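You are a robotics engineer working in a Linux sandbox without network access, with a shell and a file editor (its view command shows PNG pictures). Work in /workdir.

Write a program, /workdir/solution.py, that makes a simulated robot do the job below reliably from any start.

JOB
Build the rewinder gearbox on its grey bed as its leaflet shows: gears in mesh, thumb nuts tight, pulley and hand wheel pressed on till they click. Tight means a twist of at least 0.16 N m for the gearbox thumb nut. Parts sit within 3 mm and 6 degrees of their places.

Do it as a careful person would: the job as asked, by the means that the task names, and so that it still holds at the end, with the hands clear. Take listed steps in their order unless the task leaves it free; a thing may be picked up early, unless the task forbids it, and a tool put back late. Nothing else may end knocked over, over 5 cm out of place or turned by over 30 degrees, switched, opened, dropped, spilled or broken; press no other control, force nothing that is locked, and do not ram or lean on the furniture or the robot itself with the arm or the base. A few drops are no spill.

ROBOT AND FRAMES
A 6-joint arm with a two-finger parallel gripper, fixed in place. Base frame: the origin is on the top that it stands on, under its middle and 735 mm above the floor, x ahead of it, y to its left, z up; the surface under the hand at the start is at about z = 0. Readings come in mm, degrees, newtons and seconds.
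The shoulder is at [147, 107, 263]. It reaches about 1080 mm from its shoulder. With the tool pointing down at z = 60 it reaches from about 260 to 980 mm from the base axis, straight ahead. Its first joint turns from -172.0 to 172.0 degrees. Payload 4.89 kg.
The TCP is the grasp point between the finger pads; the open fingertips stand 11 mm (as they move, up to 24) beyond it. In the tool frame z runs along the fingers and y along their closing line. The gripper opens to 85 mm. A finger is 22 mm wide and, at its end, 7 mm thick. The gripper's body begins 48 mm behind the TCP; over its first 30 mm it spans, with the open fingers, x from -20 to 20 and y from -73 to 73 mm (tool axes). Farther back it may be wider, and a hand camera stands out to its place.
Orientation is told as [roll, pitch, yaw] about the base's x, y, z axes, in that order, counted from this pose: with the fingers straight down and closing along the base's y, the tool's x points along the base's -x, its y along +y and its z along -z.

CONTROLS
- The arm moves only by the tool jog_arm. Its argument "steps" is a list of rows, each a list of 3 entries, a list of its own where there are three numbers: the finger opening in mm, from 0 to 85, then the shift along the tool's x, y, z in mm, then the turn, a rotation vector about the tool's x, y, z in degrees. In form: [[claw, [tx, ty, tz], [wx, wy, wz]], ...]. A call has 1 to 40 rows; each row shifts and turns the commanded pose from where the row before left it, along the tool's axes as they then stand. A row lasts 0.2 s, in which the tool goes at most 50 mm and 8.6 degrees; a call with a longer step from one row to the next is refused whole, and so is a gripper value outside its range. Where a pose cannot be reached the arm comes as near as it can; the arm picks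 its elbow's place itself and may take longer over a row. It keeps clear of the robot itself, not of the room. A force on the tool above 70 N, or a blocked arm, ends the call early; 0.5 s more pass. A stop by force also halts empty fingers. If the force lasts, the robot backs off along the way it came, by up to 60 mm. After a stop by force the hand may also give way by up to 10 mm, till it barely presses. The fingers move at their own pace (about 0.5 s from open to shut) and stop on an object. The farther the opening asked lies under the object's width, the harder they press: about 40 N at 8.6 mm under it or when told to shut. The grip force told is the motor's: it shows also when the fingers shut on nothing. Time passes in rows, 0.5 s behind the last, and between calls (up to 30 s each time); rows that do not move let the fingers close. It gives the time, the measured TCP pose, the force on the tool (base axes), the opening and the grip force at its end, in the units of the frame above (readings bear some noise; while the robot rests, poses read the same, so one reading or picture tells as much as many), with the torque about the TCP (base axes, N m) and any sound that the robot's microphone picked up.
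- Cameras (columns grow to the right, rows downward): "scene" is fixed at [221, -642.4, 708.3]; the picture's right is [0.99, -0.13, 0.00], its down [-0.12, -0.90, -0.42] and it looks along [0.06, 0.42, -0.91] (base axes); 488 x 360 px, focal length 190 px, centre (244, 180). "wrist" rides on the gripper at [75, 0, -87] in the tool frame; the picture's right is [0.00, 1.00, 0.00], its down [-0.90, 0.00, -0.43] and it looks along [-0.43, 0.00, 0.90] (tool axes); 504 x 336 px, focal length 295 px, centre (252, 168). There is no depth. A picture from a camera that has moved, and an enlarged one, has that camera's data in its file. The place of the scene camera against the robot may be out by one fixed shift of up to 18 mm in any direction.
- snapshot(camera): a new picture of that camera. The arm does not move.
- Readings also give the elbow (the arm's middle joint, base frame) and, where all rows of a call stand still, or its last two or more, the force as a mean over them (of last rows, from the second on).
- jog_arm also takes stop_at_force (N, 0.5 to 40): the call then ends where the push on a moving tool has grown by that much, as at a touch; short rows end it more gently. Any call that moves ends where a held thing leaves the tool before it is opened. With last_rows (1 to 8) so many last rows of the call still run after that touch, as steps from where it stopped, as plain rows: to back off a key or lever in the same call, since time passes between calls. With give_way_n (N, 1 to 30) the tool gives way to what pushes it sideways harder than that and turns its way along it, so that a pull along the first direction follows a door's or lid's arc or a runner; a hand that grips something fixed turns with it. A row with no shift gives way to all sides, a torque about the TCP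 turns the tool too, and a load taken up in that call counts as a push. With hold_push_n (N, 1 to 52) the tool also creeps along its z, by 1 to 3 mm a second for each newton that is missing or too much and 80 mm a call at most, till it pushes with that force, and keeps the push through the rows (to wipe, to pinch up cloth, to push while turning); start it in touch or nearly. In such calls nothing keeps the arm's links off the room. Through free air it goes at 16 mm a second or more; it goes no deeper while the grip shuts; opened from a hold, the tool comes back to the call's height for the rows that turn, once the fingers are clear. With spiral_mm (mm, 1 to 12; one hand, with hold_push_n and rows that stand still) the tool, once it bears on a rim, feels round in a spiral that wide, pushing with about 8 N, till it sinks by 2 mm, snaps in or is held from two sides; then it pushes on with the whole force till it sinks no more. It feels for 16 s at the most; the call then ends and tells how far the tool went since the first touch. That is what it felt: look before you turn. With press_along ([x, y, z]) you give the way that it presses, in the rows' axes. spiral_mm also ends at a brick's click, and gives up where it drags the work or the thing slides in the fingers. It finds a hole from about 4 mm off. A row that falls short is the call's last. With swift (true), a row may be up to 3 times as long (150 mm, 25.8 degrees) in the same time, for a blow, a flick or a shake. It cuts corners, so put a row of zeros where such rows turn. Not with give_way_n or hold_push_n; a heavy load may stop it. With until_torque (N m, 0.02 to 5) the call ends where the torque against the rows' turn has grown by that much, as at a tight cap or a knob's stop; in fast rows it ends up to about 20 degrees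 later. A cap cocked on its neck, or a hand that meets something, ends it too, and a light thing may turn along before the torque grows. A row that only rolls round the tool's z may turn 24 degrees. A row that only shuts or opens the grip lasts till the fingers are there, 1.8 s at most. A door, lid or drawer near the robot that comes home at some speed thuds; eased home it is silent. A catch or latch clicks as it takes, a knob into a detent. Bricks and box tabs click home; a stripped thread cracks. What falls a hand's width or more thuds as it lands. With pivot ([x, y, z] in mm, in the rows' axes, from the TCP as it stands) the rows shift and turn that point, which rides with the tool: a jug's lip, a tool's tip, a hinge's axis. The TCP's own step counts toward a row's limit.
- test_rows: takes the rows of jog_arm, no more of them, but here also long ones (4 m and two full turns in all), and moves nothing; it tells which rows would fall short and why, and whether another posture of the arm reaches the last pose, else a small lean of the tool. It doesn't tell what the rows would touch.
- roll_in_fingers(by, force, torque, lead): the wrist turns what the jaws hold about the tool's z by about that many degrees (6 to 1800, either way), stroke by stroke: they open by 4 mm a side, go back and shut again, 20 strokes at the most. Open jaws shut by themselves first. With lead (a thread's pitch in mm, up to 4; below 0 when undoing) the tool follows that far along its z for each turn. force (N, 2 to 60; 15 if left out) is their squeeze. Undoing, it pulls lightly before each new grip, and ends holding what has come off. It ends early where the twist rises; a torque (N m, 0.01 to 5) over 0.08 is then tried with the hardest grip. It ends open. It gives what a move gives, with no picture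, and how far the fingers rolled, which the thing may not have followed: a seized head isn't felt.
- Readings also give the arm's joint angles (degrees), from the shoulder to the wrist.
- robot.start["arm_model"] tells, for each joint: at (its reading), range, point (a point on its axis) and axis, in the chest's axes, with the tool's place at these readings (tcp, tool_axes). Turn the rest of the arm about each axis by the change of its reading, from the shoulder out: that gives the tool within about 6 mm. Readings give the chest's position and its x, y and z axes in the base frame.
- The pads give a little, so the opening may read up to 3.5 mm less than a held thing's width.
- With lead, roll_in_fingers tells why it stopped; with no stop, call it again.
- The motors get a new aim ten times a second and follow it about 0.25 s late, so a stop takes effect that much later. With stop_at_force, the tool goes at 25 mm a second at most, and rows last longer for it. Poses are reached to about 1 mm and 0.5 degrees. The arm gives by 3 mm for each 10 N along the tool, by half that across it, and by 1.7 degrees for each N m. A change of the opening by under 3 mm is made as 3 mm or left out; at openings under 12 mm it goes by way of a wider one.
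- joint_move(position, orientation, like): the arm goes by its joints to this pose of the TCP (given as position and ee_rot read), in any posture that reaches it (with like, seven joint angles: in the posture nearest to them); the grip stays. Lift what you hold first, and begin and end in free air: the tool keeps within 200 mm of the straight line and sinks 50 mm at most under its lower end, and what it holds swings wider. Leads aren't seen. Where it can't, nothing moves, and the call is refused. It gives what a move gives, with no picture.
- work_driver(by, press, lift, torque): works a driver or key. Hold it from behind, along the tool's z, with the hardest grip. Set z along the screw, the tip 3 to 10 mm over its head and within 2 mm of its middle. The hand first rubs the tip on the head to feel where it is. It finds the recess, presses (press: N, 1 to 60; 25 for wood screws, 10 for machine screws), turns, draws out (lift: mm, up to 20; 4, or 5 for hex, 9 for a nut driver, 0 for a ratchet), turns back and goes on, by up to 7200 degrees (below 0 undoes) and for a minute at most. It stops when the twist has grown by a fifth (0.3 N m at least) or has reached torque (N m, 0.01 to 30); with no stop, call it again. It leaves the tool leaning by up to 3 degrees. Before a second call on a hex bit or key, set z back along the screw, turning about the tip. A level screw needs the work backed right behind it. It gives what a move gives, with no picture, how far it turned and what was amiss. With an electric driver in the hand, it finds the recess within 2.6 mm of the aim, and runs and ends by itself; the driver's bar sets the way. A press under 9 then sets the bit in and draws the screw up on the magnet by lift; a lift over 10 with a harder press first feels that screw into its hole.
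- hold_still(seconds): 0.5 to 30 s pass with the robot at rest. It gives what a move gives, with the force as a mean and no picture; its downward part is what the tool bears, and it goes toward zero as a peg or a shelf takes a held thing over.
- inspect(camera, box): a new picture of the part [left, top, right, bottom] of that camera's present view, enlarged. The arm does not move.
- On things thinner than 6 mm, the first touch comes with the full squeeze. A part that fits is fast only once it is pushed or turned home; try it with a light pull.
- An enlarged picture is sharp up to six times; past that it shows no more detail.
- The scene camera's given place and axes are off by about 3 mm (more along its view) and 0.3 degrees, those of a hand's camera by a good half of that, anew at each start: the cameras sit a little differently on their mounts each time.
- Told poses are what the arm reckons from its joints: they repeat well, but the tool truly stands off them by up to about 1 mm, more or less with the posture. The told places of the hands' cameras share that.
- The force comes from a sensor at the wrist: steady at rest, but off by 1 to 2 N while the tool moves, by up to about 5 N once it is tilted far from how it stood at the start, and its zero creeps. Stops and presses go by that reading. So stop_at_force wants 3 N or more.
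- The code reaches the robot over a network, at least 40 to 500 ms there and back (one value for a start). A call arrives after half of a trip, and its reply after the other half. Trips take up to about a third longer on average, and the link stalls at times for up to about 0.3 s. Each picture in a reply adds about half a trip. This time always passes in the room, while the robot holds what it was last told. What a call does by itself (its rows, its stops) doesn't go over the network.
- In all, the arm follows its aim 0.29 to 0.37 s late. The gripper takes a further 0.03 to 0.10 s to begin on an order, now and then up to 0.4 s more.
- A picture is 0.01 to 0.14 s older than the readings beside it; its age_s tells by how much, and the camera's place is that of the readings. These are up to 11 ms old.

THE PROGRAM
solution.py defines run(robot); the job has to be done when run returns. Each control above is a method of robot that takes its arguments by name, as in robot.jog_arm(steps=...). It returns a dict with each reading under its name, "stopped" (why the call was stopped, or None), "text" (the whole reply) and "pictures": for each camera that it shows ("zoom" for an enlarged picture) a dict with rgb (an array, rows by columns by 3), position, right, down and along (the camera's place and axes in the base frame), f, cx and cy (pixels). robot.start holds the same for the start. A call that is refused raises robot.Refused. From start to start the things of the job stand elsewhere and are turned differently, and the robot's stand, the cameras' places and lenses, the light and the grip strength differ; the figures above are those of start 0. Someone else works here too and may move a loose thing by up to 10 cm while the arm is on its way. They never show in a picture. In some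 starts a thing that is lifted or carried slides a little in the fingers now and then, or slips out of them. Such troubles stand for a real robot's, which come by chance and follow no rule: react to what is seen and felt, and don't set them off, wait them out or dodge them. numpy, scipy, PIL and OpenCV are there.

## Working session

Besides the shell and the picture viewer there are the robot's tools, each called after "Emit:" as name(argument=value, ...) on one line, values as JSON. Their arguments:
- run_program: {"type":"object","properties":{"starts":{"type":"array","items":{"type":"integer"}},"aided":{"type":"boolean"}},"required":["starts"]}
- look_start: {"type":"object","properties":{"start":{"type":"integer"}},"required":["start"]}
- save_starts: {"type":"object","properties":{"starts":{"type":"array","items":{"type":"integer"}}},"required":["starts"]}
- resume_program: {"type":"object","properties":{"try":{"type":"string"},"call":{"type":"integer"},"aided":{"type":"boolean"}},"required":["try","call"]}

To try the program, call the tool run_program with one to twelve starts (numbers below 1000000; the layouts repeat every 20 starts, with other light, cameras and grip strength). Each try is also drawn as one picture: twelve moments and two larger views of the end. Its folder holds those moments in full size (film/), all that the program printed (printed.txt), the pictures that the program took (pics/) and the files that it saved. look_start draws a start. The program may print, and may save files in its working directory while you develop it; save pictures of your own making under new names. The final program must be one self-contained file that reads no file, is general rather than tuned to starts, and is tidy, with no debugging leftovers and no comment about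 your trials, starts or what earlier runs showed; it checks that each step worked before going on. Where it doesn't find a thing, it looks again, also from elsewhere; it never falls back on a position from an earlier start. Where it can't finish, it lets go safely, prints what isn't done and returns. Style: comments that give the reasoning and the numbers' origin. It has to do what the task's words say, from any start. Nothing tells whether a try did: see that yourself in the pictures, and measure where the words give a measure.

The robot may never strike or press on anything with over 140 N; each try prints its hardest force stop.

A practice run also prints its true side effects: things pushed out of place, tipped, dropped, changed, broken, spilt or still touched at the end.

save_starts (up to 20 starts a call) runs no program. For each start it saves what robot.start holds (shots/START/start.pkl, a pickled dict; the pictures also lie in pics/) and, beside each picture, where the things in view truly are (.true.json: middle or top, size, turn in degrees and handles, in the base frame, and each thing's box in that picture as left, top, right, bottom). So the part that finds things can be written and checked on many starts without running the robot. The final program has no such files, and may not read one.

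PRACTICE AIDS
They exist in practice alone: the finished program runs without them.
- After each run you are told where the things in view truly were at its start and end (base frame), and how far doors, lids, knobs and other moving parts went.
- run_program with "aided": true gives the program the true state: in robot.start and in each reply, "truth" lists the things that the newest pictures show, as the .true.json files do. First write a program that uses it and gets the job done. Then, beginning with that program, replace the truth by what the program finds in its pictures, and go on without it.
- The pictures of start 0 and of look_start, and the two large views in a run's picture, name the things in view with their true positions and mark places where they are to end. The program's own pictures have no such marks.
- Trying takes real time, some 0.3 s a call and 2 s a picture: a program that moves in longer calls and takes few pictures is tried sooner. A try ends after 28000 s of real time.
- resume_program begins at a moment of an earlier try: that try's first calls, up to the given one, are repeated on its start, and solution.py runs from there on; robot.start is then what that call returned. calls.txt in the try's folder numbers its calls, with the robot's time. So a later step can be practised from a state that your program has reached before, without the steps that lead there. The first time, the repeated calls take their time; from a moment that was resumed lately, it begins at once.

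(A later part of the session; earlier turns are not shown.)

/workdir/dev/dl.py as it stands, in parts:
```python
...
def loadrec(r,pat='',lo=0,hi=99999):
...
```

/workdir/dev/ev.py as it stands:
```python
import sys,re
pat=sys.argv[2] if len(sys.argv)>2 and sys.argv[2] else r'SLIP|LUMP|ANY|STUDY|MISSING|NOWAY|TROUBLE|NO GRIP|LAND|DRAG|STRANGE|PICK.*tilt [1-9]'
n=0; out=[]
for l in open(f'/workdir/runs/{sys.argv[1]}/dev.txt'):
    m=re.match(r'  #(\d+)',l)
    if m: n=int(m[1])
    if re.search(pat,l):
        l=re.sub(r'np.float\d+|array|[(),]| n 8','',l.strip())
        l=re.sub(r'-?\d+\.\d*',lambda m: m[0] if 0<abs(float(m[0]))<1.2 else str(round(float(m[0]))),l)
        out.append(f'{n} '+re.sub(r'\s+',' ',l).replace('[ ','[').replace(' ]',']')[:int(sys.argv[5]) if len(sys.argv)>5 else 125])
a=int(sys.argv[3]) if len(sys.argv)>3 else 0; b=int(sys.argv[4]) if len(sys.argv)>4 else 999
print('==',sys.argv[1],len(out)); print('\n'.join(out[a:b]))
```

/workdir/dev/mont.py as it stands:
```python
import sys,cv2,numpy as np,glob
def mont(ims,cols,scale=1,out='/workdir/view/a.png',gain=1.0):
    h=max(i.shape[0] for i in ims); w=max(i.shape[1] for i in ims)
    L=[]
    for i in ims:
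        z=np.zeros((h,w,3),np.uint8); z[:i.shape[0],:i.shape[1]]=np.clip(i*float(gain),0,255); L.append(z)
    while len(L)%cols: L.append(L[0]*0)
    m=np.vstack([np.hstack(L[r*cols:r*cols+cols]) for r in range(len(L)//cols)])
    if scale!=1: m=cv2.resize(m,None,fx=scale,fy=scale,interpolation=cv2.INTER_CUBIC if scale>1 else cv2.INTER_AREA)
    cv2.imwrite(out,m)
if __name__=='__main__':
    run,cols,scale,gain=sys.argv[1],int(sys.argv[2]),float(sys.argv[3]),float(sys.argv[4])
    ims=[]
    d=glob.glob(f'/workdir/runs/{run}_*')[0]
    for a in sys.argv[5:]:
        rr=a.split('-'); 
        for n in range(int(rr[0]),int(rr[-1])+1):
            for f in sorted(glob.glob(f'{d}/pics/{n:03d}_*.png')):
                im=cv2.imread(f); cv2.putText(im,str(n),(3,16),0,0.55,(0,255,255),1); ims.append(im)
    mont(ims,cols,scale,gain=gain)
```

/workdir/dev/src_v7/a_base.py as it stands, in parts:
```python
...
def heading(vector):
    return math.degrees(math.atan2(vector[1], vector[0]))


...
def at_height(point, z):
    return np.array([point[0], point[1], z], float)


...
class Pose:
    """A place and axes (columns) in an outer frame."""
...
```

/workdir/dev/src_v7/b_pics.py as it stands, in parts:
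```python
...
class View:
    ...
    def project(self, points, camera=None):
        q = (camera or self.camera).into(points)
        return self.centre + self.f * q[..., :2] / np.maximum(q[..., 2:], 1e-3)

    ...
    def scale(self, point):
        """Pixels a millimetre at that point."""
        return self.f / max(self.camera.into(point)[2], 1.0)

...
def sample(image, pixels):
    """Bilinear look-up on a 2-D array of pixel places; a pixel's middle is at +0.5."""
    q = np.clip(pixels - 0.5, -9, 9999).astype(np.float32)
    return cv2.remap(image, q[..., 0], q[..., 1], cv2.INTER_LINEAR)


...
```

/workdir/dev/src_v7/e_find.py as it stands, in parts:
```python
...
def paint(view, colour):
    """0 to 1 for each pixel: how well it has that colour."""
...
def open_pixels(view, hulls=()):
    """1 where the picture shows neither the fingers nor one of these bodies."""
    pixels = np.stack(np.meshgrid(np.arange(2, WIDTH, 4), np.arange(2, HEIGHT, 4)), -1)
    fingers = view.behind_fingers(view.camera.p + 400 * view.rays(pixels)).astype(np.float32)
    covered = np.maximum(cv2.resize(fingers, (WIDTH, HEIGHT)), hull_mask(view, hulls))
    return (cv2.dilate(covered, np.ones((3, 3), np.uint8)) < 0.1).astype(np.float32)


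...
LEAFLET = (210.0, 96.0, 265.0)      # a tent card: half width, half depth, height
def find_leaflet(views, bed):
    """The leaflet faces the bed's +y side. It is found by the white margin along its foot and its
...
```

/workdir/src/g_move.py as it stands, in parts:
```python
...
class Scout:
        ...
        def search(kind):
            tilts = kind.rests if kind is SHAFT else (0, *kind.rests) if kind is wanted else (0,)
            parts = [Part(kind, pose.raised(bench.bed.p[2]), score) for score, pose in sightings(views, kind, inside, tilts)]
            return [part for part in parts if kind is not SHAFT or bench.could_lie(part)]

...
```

```bash
cd /workdir; for s in 33 35 36 37 39 40 42; do python dev/ev.py 035_start$s 'SLIP|LUMP|ANY |STANDS|STUDY|MISSING|NOWAY|TROUBLE|NO GRIP|DRAG|STRANGE' 0 16 130; done
```

```text
== 035_start33 1
348 STRANGE
== 035_start35 10
232 NO GRIP
232 MISSING
253 STUDY medium spacer 3 [0.85 0.58] [927 -227 9] free 0.88 [926 -227 9] 1 []
335 SLIP extra long spacer [630 -285 150]
368 LUMP extra long spacer 6 [421 -320 104] []
379 ANY 0.07 [415 -320 109] 90
389 STUDY extra long spacer 3 [0.37 0.78] [744 -272 7] free 0.84 [743 -271 8] 90 []
415 STUDY extra long spacer 3 [0.79 0.32] [745 -267 19] free 0.8 [744 -267 19] 0 []
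528 SLIP orange gear [795 -333 144]
571 STUDY orange gear 3 [0.8 0.33 0.33] [795 -334 7] free 0.8 [795 -334 6] 3 []
== 035_start36 2
469 SLIP cover [637 -195 134]
515 STUDY cover 3 [0.82] [644 -210 3] free 0.84 [644 -210 4] 1 []
== 035_start37 0

== 035_start39 12
189 NO GRIP
189 MISSING
208 STUDY short spacer 3 [0.76 0.59] [293 15 3] free 0.8 [293 15 4] 6 []
223 SLIP short spacer [405 7 134]
248 STUDY short spacer 3 [0.76 0.61] [386 84 3] free 0.81 [387 84 4] 5 []
545 SLIP thumb nut [529 153 98]
592 STUDY thumb nut 3 [0.61 0.44 0.78] [551 118 5] free 0.81 [551 118 6] 174 []
626 STUDY thumb nut 3 [0.42 0.78 0.35] [587 -117 11] free 0.81 [587 -116 12] 90 []
653 STUDY thumb nut 3 [0.82 0.52 0.35] [587 -117 7] free 0.74 [587 -117 8] 3 []
696 STUDY thumb nut 3 [0.82 0.53 0.35] [697 -45 7] free 0.74 [697 -45 7] 2 []
712 SLIP thumb nut [690 140 146]
756 STUDY thumb nut 3 [0.82 0.53 0.35] [761 72 7] free 0.74 [761 71 7] 2 []
== 035_start40 2
533 STRANGE
578 STRANGE
== 035_start42 7
187 SLIP short spacer [460 -224 133]
230 STUDY short spacer 3 [0.7 0.51] [455 -216 3] free 0.73 [455 -216 4] 5 []
293 SLIP long spacer [290 -342 136]
359 STUDY long spacer 3 [0.34 0.74] [254 -266 7] free 0.82 [254 -267 8] 89 []
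393 STUDY long spacer 3 [0.82 0.39] [365 -258 13] free 0.83 [366 -258 14] 0 []
647 SLIP cover [429 -480 88]
693 STUDY cover 3 [0.82] [428 -482 3] free 0.83 [428 -482 4] 0 []
```

```bash
cd /workdir; for f in runs/*/dev.txt; do grep -m3 -H 'passed its limit' $f | sed -E 's/runs\///; s/\/dev.txt: */ /; s/ rot=.*gap=/ gap=/; s/ J=\[[^]]*\]//' | cut -c1-190; done | tail -40; grep -h -o 'hardest at [0-9]* N' runs/*/dev.txt | sort | uniq -c
```

```text
021_start15 #3 jog_arm 5r  t=7 p=[728.3, -557.7, 211.3] gap=27.3/0.5 stopped in row 5: the force on the tool passed its limit at 70 N (the readings are from af stops so far=1, the hardest at
021_start15 <run_path>.Trouble: the arm was stopped: stopped in row 5: the force on the tool passed its limit at 70 N (the readings are from after the stop); the commanded pose is now the me
024_start2 #85 jog_arm 33r  t=107 p=[409.5, -34.3, 123.4] gap=8.1/49.5 stopped in row 31: the force on the tool passed its limit at 140 N (the readings are from  the wrist leant on something
024_start2 FAILED shaft Trouble('the arm was stopped: stopped in row 31: the force on the tool passed its limit at 140 N (the readings are from after the stop); the commanded pose is now the
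025_start13 #416 jog_arm 27r  t=609 p=[447.8, -72.2, 61.5] gap=52.7/0.7 stopped in row 2: the force on the tool passed its limit at 333 N (the readings are from a stops so far=1, the hardest
025_start13 TROUBLE Trouble('the arm was stopped: stopped in row 2: the force on the tool passed its limit at 333 N (the readings are from after the stop); the commanded pose is now the meas
025_start13 #417 jog_arm 4r  t=612 p=[481.3, -86.9, 103.7] gap=45.6/0.0 stopped in row 1: the force on the tool passed its limit at 282 N (the readings are from a the forearm leant on someth
033_start3 #796 jog_arm 2r {'stop_at_force': 5} t=1546 p=[424.7, 19.0, 24.5] gap=7.6/43.7 stopped in row 2: the force on the tool passed its limit at 70 N (the readings are from af stops so 
034_start26 #640 jog_arm 10r {'hold_push_n': 52} t=1087 p=[703.6, -272.8, 119.5] gap=0.0/32.9 stopped in row 2: the force on the tool passed its limit at 70 N (the readings are from af mean 
035_start36 #623 jog_arm 2r  t=1184 p=[299.1, -182.5, 23.4] gap=33.7/34.6 stopped in row 2: the force on the tool passed its limit at 70 N (the readings are from af mean force=[-0.07, 1.35, 
035_start39 #185 jog_arm 6r {'stop_at_force': 5} t=223 p=[295.0, 91.0, 26.2] gap=27.6/0.1 stopped in row 6: the force on the tool passed its limit at 70 N (the readings are from af stops so 
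     59 hardest at 140 N
      4 hardest at 333 N
    536 hardest at 70 N
```

```bash
cd /workdir; cat > /tmp/t10.py <<'EOF'
import re,glob
for f in sorted(glob.glob('/workdir/runs/03[45]_*/dev.txt')):
    L=[l for l in open(f) if ' jog_arm ' in l]
    out=[]
    for i,l in enumerate(L[:-2]):
        g=float(re.search(r'gap=([\d.]+)',l).group(1)); 
        z=lambda l: float(re.search(r'p=\[[^,]*, [^,]*, ([-\d.]+)',l).group(1))
        F=lambda l: float(re.search(r'F=\[[^,]*, [^,]*, ([-\d.]+)',l).group(1))
        if "'stop_at_force': 5" in l and z(l)<40 and re.search(r'gap=[\d.]+/0',l):
            out.append(f"{g:.0f}:{'S' if 'stopped' in l else '-'} {z(L[i+1])-z(l):.1f},{z(L[i+2])-z(l):.1f},F{F(L[i+2])-F(L[i+1]):.0f}")
    print(f[14:26],' | '.join(out)[:200])
EOF
python /tmp/t10.py
```

```text
034_start20/ 44:S 1.8,1.9,F-0 | 37:S 1.0,1.1,F0 | 46:S 1.5,1.8,F1
034_start21/ 44:S 2.0,2.1,F0 | 37:S 1.1,1.2,F0 | 46:S 2.2,2.3,F0 | 68:- 1.8,3.8,F4
034_start22/ 45:- 0.9,1.6,F2 | 46:S 1.9,2.1,F2
034_start23/ 45:S 1.6,1.7,F1 | 46:S 1.9,2.0,F-0
034_start24/ 63:S 3.0,3.1,F1 | 44:- 0.8,1.7,F4 | 46:S 2.0,2.1,F1 | 68:- 2.5,3.4,F1
034_start25/ 44:S 1.9,2.0,F1 | 37:S 1.1,1.3,F0 | 46:S 1.8,1.9,F1 | 46:S 1.8,1.9,F1
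034_start26/ 63:- 1.9,2.9,F2 | 44:- 1.0,1.5,F2 | 46:- 0.1,2.0,F-2 | 46:S 1.6,1.9,F1
034_start27/ 44:- 0.8,1.5,F1 | 46:S 2.2,2.4,F-0 | 46:S 1.7,1.8,F0
034_start28/ 27:S 0.9,0.9,F-0 | 44:- 1.1,1.9,F3 | 46:S 1.8,1.9,F-0
034_start29/ 44:S 1.8,1.9,F-0 | 46:S 2.1,2.2,F0 | 46:S 1.2,1.3,F1 | 68:S 3.0,3.1,F1
034_start30/ 44:S 1.7,1.9,F0 | 46:- 0.1,2.0,F3
034_start31/ 28:S 0.8,0.8,F0 | 44:S 1.8,1.9,F-0 | 46:S 2.3,2.3,F2
035_start26/ 63:- 2.6,2.8,F0 | 44:- 0.1,1.4,F3 | 46:- 0.0,1.9,F-1 | 46:S 1.9,2.2,F1
035_start32/ 44:S 1.9,2.0,F-0 | 44:S 1.6,1.8,F0 | 37:S 1.0,1.1,F0
035_start33/ 44:S 1.9,1.9,F-0 | 46:S 2.0,2.1,F0 | 46:S 1.6,1.6,F1
035_start34/ 44:- 0.1,2.0,F-1 | 46:S 1.2,1.4,F1
035_start35/ 27:S 0.9,0.9,F0 | 27:S 0.8,0.8,F-0 | 45:S 2.0,2.1,F0 | 46:S 2.2,2.3,F1
035_start36/ 44:- 0.1,1.6,F3 | 44:S 2.0,2.1,F-0 | 46:S 2.0,2.1,F1
035_start37/ 44:S 1.8,1.8,F2 | 46:S 1.9,2.0,F-0 | 46:S 1.7,2.1,F0
035_start38/ 63:- 3.0,3.1,F0 | 63:- 2.6,2.8,F1 | 44:S 1.3,1.3,F0 | 46:- 1.0,1.8,F2 | 46:S 2.1,2.5,F1
035_start39/ 28:S 0.7,0.7,F0 | 28:S 0.0,1.3,F-0 | 44:S 1.9,2.0,F1 | 38:S 1.4,1.4,F0 | 37:S 1.0,1.0,F0 | 46:S 1.6,1.7,F0
035_start40/ 44:S 1.6,1.8,F0 | 37:S 0.9,1.0,F0 | 46:S 1.4,1.5,F0
035_start41/ 44:S 1.3,2.1,F0 | 37:- 0.0,1.1,F2 | 46:S 2.2,2.3,F-0 | 68:- 2.5,2.5,F1
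035_start42/ 44:S 1.6,1.6,F-0 | 45:S 1.4,1.5,F1 | 46:S 1.7,1.8,F0
```

```bash
cd /workdir; cat dev/dl.py | head -60; sed -n '/^LEAFLET/,/^def [a-z_]*(.*bed.*):$/p' src/e_find.py | head -40; grep -n -A32 'def find_leaflet' src/e_find.py
```

```text
import glob,pickle,sys,numpy as np,cv2
from mont import mont
np.set_printoptions(precision=2,suppress=True,linewidth=170)
src=''.join(open(f).read() for f in sorted(glob.glob('/workdir/src/[a-y]_*.py')))
exec(compile(src,'src','exec'),globals())
class FEye(Eye):
    def __init__(s): s.mount=MOUNT; s.lens=dict(f=294.8,cx=252.,cy=168.); s.wood=None
def mkview(eye,l):
    p=l['pic']; R=Rotation.from_matrix(np.stack([p['right'],p['down'],p['along']],1)).as_matrix()@MOUNT.R.T
    return View(eye,p,Pose(l['pos'],R),l['gap'])
def load(r): return pickle.load(open(f'/workdir/runs/{r}/log.pkl','rb'))
def bgr(v,g=1.0): return np.clip(v.rgb[...,::-1]*g,0,255).astype(np.uint8).copy()
def loadrec(r,pat='',lo=0,hi=99999):
    import re
    d=pickle.load(open(glob.glob(f'/workdir/runs/{r}')[0]+'/log.pkl','rb'))
    eye=FEye()
    if 'mount' in d: eye.mount=Pose(*d['mount'])
    eye.wood=d.get('wood'); d['eye']=eye
    if 'bed' in d: d['bed']=Pose(*d['bed'])
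    vs=[]
    for l in d['pics']:
        if l['cam']=='scene' or not re.search(pat,l['tag']) or not lo<=l['n']<=hi: continue
        l['pic']['rgb']=cv2.imdecode(l['pic']['rgb'],1); v=mkview(eye,l); v.tag=l['tag']; v.n=l['n']; v.truth=l['truth']; vs.append(v)
    eye.lens={k:d['pics'][0]['pic'][k] for k in ('f','cx','cy')}
    d['views']=vs
    return d
def draw(im,v,outline,pose,col=(0,255,255)):
    _,px,_=outline.edges(pose,v)
    for x,y in px:
        if 0<=x<504 and 0<=y<336: im[int(y),int(x)]=col
    return im
def surv(s): return loadrec(f'01[23]_start{s}')
def alltruth(d):
    T=[]
    for tr in [d['truth0']]+[l['truth'] for l in d['pics']]:
        for t in tr or []:
            if not any(k['name']==t['name'] and apart(k['centre'],t['centre'])<4 for k in T): T.append(t)
    return T
JOB=('gear','shaft','pillar','cover','nut','pulley','hand wheel')
def isjob(t): return any(k in t['name'] for k in JOB) and 'leaflet' not in t['name']

NAMES = {'steel shaft': SHAFT, 'short gear spacer': SPACERS[0], 'medium gear spacer': SPACERS[1], 'long gear spacer': SPACERS[2], 'extra long gear spacer': SPACERS[3],
         'purple gear wheel': PURPLE, 'green gear wheel': GREEN, 'yellow gear wheel': YELLOW, 'orange gear wheel': ORANGE, 'cover pillar': PILLAR, 'gearbox cover': COVER,
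         'gearbox thumb nut': NUT, 'belt pulley': PULLEY, 'hand wheel': HAND_WHEEL,'shaft rack':RACK}
import json
def fulltruth(s,d):
    T=alltruth(d)
    for f in glob.glob(f'/workdir/shots/{s}/**/*.true.json',recursive=True):
        j=json.load(open(f)); j=j if isinstance(j,list) else j.get('things',j)
        for t in j:
            if not any(k['name']==t['name'] and apart(k['centre'],t['centre'])<4 for k in T): T.append(t)
    return T
LEAFLET = (210.0, 96.0, 265.0)      # a tent card: half width, half depth, height


def find_leaflet(views, bed):
220:def find_leaflet(views, bed):
221-    """The leaflet faces the bed's +y side. It is found by the white margin along its foot and its
222-    sloping edges, with bare bench just outside of them. Returns (score, pose)."""
223-    w, d, h = LEAFLET
224-
225-    def border(inset):
226-        foot = [(x, inset / math.hypot(d, h)) for x in np.linspace(-w + 12, w - 12, 14)]
227-        sides = [(side * (w - inset), t) for side in (-1, 1) for t in np.linspace(0.04, 0.3, 7)]
228-        return np.array([[x, -d + t * d, t * h] if t > 0 else [x, -d + inset, 0] for x, t in foot + sides])
229-
230-    best = (0.0, bed @ Pose([0, 240, 0]))
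231-    for spans, counts, inset in (((300, 130, 24), (41, 19, 13), 12), ((20, 20, 4), (11, 11, 9), 4), ((4, 4, 1), (9, 9, 5), 2)):
232-        u, v, angles = (np.linspace(-span, span, count) for span, count in zip(spans, counts))
233-        shifts = np.stack(np.meshgrid(u, v, [0]), -1).reshape(-1, 1, 3) @ bed.R.T
234-        start, best = best[1], (-1.0, None)
235-        for angle in angles:
236-            pose = Pose(start.p, about_z(angle) @ start.R)
237-            total, weight = 0.0, 0.0
238-            for view in views:
239-                on, off = (view.project(pose.out(border(k)) + shifts) for k in (inset, -inset))
240-                seen = sample(view.open, on) * sample(view.open, off)
241-                wood = paint(view, "wood")
242-                total = total + seen * (sample(wood, off) - sample(wood, on)) * (0.5 + 0.5 * sample(paint(view, "white"), on))
243-                weight = weight + seen
244-            scores = (total / (weight + 0.3)).mean(1)
245-            if scores.max() > best[0]:
246-                best = (float(scores.max()), pose.shifted(shifts[scores.argmax(), 0]))
247-    return best
```

View /workdir/runs/035_start35/film.png

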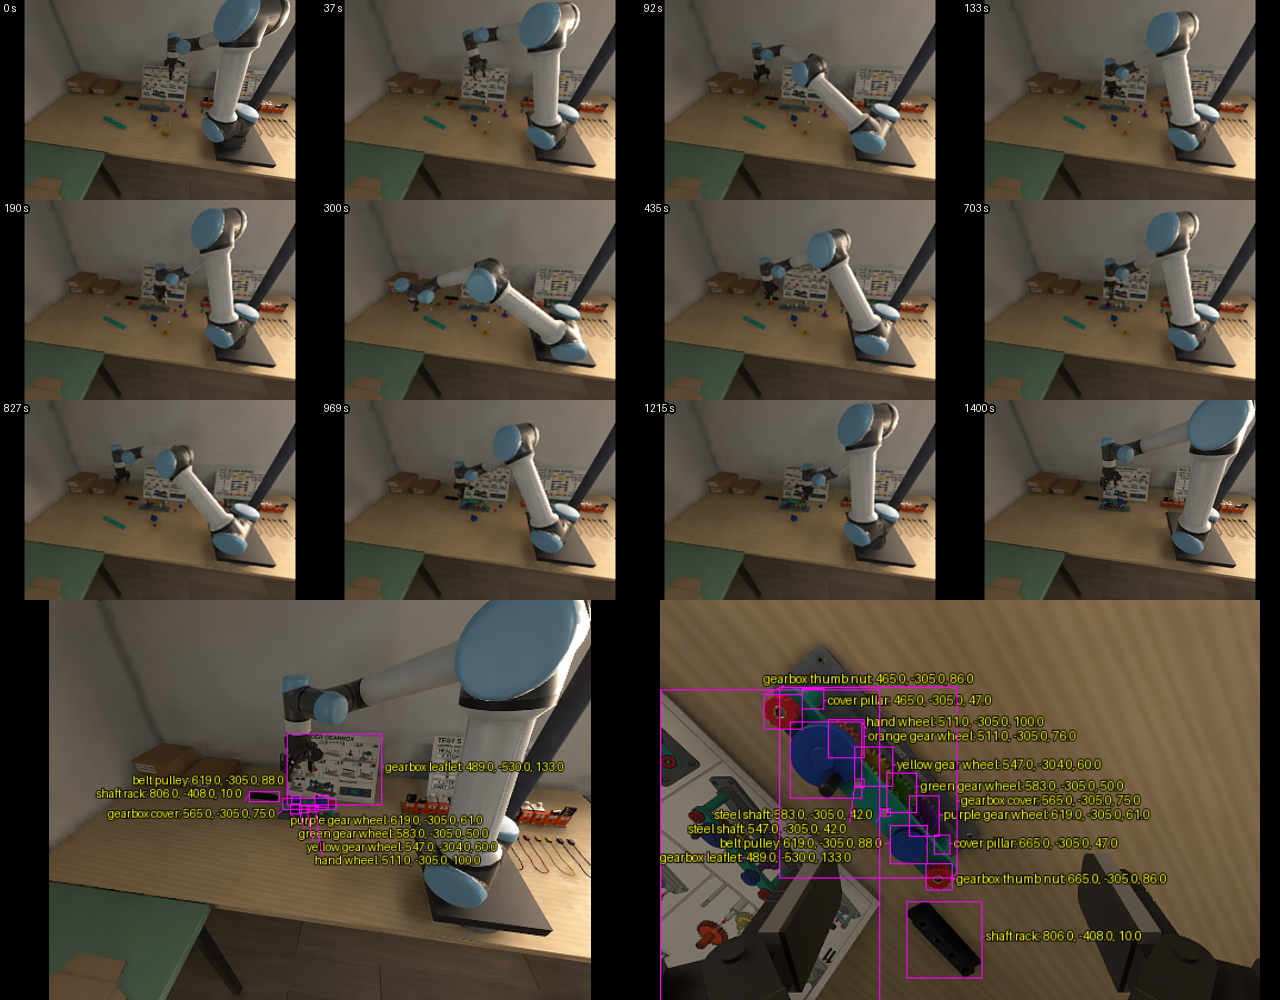

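```bash
cd /workdir; ls runs/035_start35/film | head -20; cat > /tmp/t11.py <<'EOF'
import sys; sys.path.insert(0,'/workdir/dev')
import dl; from dl import *
dl.log=lambda *a:None
d=loadrec(sys.argv[1]); bed=Pose(at_height(d['bed'].p,0),d['bed'].R)
V=[v for v in d['views'] if v.scale(bed.p)<3 and abs(v.f-d['eye'].lens['f'])<5] if hasattr(d['views'][0],'f') else d['views']
for v in V: v.open=open_pixels(v)
S=[v for v in V if v.n<80][-12:]
sc,L=find_leaflet(S,bed); print(sc,L.p,heading(L.R[:,0]))
w,dd,h=LEAFLET
for v in V:
    out=[]
    for side in (-1,1):
        t=np.linspace(0.03,0.3,12)
        best=None
        sc=[]
        for du in np.arange(-30,31,1.):
            on,off=(v.project(L.out(np.stack([side*(w-k)+du+0*t,-dd+t*dd,t*h],1))) for k in (2.5,-2.5))
            seen=sample(v.open,on)*sample(v.open,off)
            wood=paint(v,'wood')
            sc.append((seen*(sample(wood,off)-sample(wood,on))).mean())
        if max(sc)>0.45: out.append(f'{side}:{np.argmax(sc)-30}({max(sc):.1f})')
    if out: print(v.n,*out,end=' | ')
EOF
python /tmp/t11.py 035_start35
```

```text
00_0s.png
01_37s.png
02_92s.png
03_133s.png
04_190s.png
05_300s.png
06_435s.png
07_703s.png
08_827s.png
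09_969s.png
10_1215s.png
11_1400s.png
0.6487242579460144 [ 505.92 -527.26    0.  ] 178.56012976022237
4 1:6(0.5) | 8 -1:6(0.5) | 35 1:-2(0.6) | 38 -1:0(1.0) | 44 1:5(0.8) | 47 -1:-3(0.5) | 53 -1:0(0.7) | 68 -1:0(1.0) | 74 1:0(0.8) | 130 -1:-6(0.5) | 155 -1:-1(1.0) | 180 -1:2(0.7) | 237 -1:-3(0.9) | 240 -1:0(1.0) | 243 -1:-1(0.8) | 324 -1:15(1.0) | 340 -1:17(0.7) | 346 -1:18(0.9) | 349 1:12(0.6) | 356 -1:17(0.5) | 368 -1:20(0.5) | 420 -1:15(1.0) | 445 1:17(0.9) | 533 -1:15(1.0) | 536 -1:15(1.0) | 539 -1:17(1.0) | 549 -1:16(0.5) | 713 1:16(0.9) | 747 1:17(1.0) | 786 -1:18(0.6) | 
```

```bash
cd /workdir; awk '/#243 /,/#324 /' runs/035_start35/dev.txt | grep -v 'inspect\|snapshot\|seehold\|  far\|  near' | sed -E 's/ T=\[[^]]*\]//; s/mean force.*//; s/stopped in row ([0-9]+).*/STOP\1/' | cut -c1-170 | tail -42
```

```text
  hold [ 0.01 -0.01  0.08] 0.3 bias [-0.58  0.43 -0.76]
  #272 jog_arm 2r  t=327 p=[582.9, -305.7, 109.2] rot=[0.2, -0.5, -29.8] F=[-0.4, 0.3, 0.8] gap=14.4/31.7 J=[-43, 30, 0, 105, 136, 90, -13] 
  #273 jog_arm 3r {'stop_at_force': 7} t=331 p=[582.6, -305.8, 47.7] rot=[0.2, -0.5, -29.8] F=[-0.6, 0.4, 1.7] gap=14.4/31.8 J=[-43, 37, 0, 106, 144, 90, -14] STOP3
  foot [-0.03  0.15 -0.28] F [ 0.6 -0.4  1.7]
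  #274 jog_arm 2r  t=332 p=[582.6, -305.8, 47.7] rot=[0.2, -0.5, -29.8] F=[-0.6, 0.2, 1.0] gap=26.8/0.1 J=[-43, 37, 0, 106, 144, 90, -14]  
  #275 jog_arm 3r  t=334 p=[582.5, -305.4, 129.8] rot=[0.2, -0.5, -29.8] F=[-0.4, -0.2, 0.3] gap=26.8/0.1 J=[-43, 28, 0, 105, 133, 90, -14] 
  seen 0.69 1.0 []
PICK long spacer [ 422.04 -134.78   13.59] tilt 0 lean 0 yaw -37 n 8 room 30.0 w 15
  #278 jog_arm 2r  t=335 p=[582.5, -305.4, 129.6] rot=[0.2, -0.5, -29.8] F=[-0.3, 0.0, 0.1] gap=26.8/0.1 J=[-43, 28, 0, 105, 133, 90, -14] 
  #279 jog_arm 2r  t=337 p=[582.5, -305.4, 129.6] rot=[0.2, -0.5, -29.8] F=[-0.4, 0.1, 0.5] gap=85.2/0.1 J=[-43, 28, 0, 105, 133, 90, -14]  
  #281 jog_arm 12r  t=340 p=[454.1, -159.2, 200.6] rot=[0.0, 0.2, -36.9] F=[-0.1, -0.1, 0.8] gap=85.2/0.0 J=[-40, 0, 0, 129, 128, 90, -4]  
  #284 jog_arm 8r  t=342 p=[422.7, -136.5, 76.0] rot=[0.0, 0.2, -37.1] F=[-0.4, -0.1, 0.8] gap=27.2/0.2 J=[-41, 14, 0, 142, 155, 90, -4] 
  #286 jog_arm 2r  t=344 p=[422.7, -136.5, 76.1] rot=[0.0, 0.2, -37.1] F=[-0.7, -0.1, 1.0] gap=27.2/0.1 J=[-41, 14, 0, 142, 155, 90, -4] 
  #287 jog_arm 4r {'stop_at_force': 7} t=346 p=[422.5, -136.4, 30.3] rot=[0.1, -0.4, -37.0] F=[-0.2, 0.1, 0.9] gap=27.2/0.1 J=[-41, 24, 0, 143, 167, 90, -4] 
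  #288 jog_arm 2r  t=348 p=[422.5, -136.4, 30.4] rot=[0.0, -0.4, -37.0] F=[-0.4, -0.3, 0.9] gap=14.4/33.1 J=[-41, 24, 0, 143, 167, 90, -4]  
  #290 jog_arm 8r  t=350 p=[423.0, -136.0, 137.1] rot=[-0.3, 0.0, -37.5] F=[-0.4, -0.3, 0.2] gap=14.4/32.9 J=[-41, 3, 0, 139, 142, 90, -3] 
PUT long spacer 18.0 4.6 -15 slant 0
  #293 jog_arm 12r  t=354 p=[546.2, -306.7, 143.5] rot=[0.0, -0.3, -14.9] F=[-0.6, 0.1, 0.4] gap=14.4/33.1 J=[-46, 24, 0, 109, 133, 90, -31]  
  #295 jog_arm 2r  t=355 p=[546.3, -305.6, 129.4] rot=[0.0, -0.3, -14.9] F=[-0.6, -0.4, 1.2] gap=14.4/32.8 J=[-46, 25, 0, 110, 135, 90, -31] 
  hold [ 0.11  0.02 -0.16] 0.1 bias [-0.03  0.48 -1.33]
  #297 jog_arm 2r  t=356 p=[546.7, -306.0, 113.1] rot=[0.0, -0.3, -14.9] F=[-0.7, -0.2, 0.7] gap=14.4/33.5 J=[-46, 27, 0, 110, 138, 90, -31] 
  #298 jog_arm 3r {'stop_at_force': 7} t=360 p=[547.4, -305.4, 52.4] rot=[0.3, -0.7, -14.9] F=[-0.7, 0.1, 1.7] gap=14.4/33.1 J=[-46, 34, 0, 112, 146, 89, -31] STOP3
  foot [-0.66 -0.46  0.44] F [ 0.7 -0.1  1.7]
  #299 jog_arm 2r  t=361 p=[547.4, -305.5, 52.4] rot=[0.3, -0.7, -14.9] F=[-0.4, 0.2, 0.8] gap=26.8/0.0 J=[-46, 34, 0, 112, 146, 89, -31]  
  #300 jog_arm 3r  t=362 p=[546.9, -305.5, 130.1] rot=[0.3, -0.7, -14.9] F=[-0.5, -0.2, 0.6] gap=26.8/0.1 J=[-46, 25, 0, 110, 135, 89, -31] 
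  seen 0.7 1.0 []
PICK extra long spacer [ 749.22 -577.86   18.59] tilt 0 lean -50 yaw -101 n 13 room -1.5 w 15
  #303 jog_arm 2r  t=390 p=[547.0, -305.5, 130.0] rot=[0.3, -0.7, -14.9] F=[-0.8, -0.6, 0.7] gap=26.8/0.0 J=[-46, 25, 0, 110, 135, 89, -31]  
  #305 jog_arm 26r  t=396 p=[788.3, -551.8, 151.8] rot=[4.8, -51.2, -114.0] F=[-1.3, 0.6, 0.2] gap=26.8/0.1 J=[-34, 70, 0, 41, 130, 139, 69]  
  #308 jog_arm 11r  t=400 p=[762.2, -557.9, 72.6] rot=[-7.7, -47.0, -93.7] F=[-0.7, 0.8, 0.2] gap=26.8/0.1 J=[-36, 71, 0, 51, 144, 133, 52] 
  #310 jog_arm 2r  t=401 p=[762.3, -557.8, 72.5] rot=[-7.5, -47.0, -93.7] F=[-0.9, 0.8, 0.2] gap=26.8/0.0 J=[-36, 71, 0, 51, 144, 133, 52] 
  #311 jog_arm 5r {'stop_at_force': 7} t=403 p=[751.2, -559.4, 42.6] rot=[0.1, -49.8, -101.4] F=[-0.8, 1.0, -0.2] gap=26.8/0.1 J=[-37, 73, 0, 54, 154, 134, 54] 
  #312 jog_arm 2r  t=405 p=[751.2, -559.3, 42.6] rot=[0.1, -49.8, -101.4] F=[-0.8, 0.9, -0.1] gap=14.8/30.4 J=[-37, 73, 0, 54, 154, 134, 54]  
  #313 jog_arm 13r  t=408 p=[786.7, -552.5, 151.6] rot=[4.3, -51.2, -113.7] F=[-0.9, 1.0, 0.3] gap=14.8/31.1 J=[-34, 70, 0, 41, 130, 139, 69] 
  LAND extra long spacer slant -50 lean -50 tilt 0.0
  #316 jog_arm 15r  t=412 p=[751.0, -246.6, 67.6] rot=[0.3, -49.9, -111.2] F=[-1.1, 0.8, 0.3] gap=14.8/31.6 J=[-16, 57, 0, 75, 126, 140, 98] 
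  #317 jog_arm 2r {'stop_at_force': 5} t=414 p=[751.4, -247.0, 42.6] rot=[0.3, -49.9, -111.2] F=[-0.7, 0.6, 1.2] gap=14.8/30.5 J=[-16, 59, 0, 74, 128, 140, 98] STOP2
  #318 jog_arm 2r  t=415 p=[751.3, -247.0, 42.6] rot=[0.3, -49.9, -111.2] F=[-1.1, 0.9, 0.4] gap=26.8/0.1 J=[-16, 59, 0, 74, 128, 140, 98]  
PICK extra long spacer [ 744.35 -266.07   18.59] tilt 0 lean 0 yaw -29 n 8 room 25.6 w 15
  #320 jog_arm 4r  t=417 p=[751.1, -246.8, 136.4] rot=[0.4, -49.9, -111.2] F=[-1.1, 0.6, -0.2] gap=26.8/0.1 J=[-16, 51, 0, 74, 120, 140, 98] 
  #321 jog_arm 2r  t=419 p=[751.4, -246.6, 135.1] rot=[0.3, -49.9, -111.2] F=[-0.7, 0.6, 0.2] gap=84.8/0.1 J=[-16, 51, 0, 74, 120, 140, 98]  
  #323 jog_arm 24r  t=424 p=[778.4, -285.3, 200.0] rot=[-0.2, -0.2, -29.2] F=[-0.6, -0.1, 0.4] gap=84.8/0.0 J=[-32, 43, 0, 66, 110, 90, -2]  
```

```bash
cd /workdir; cp -r src dev/src_v8
```

```text
(no output)
```

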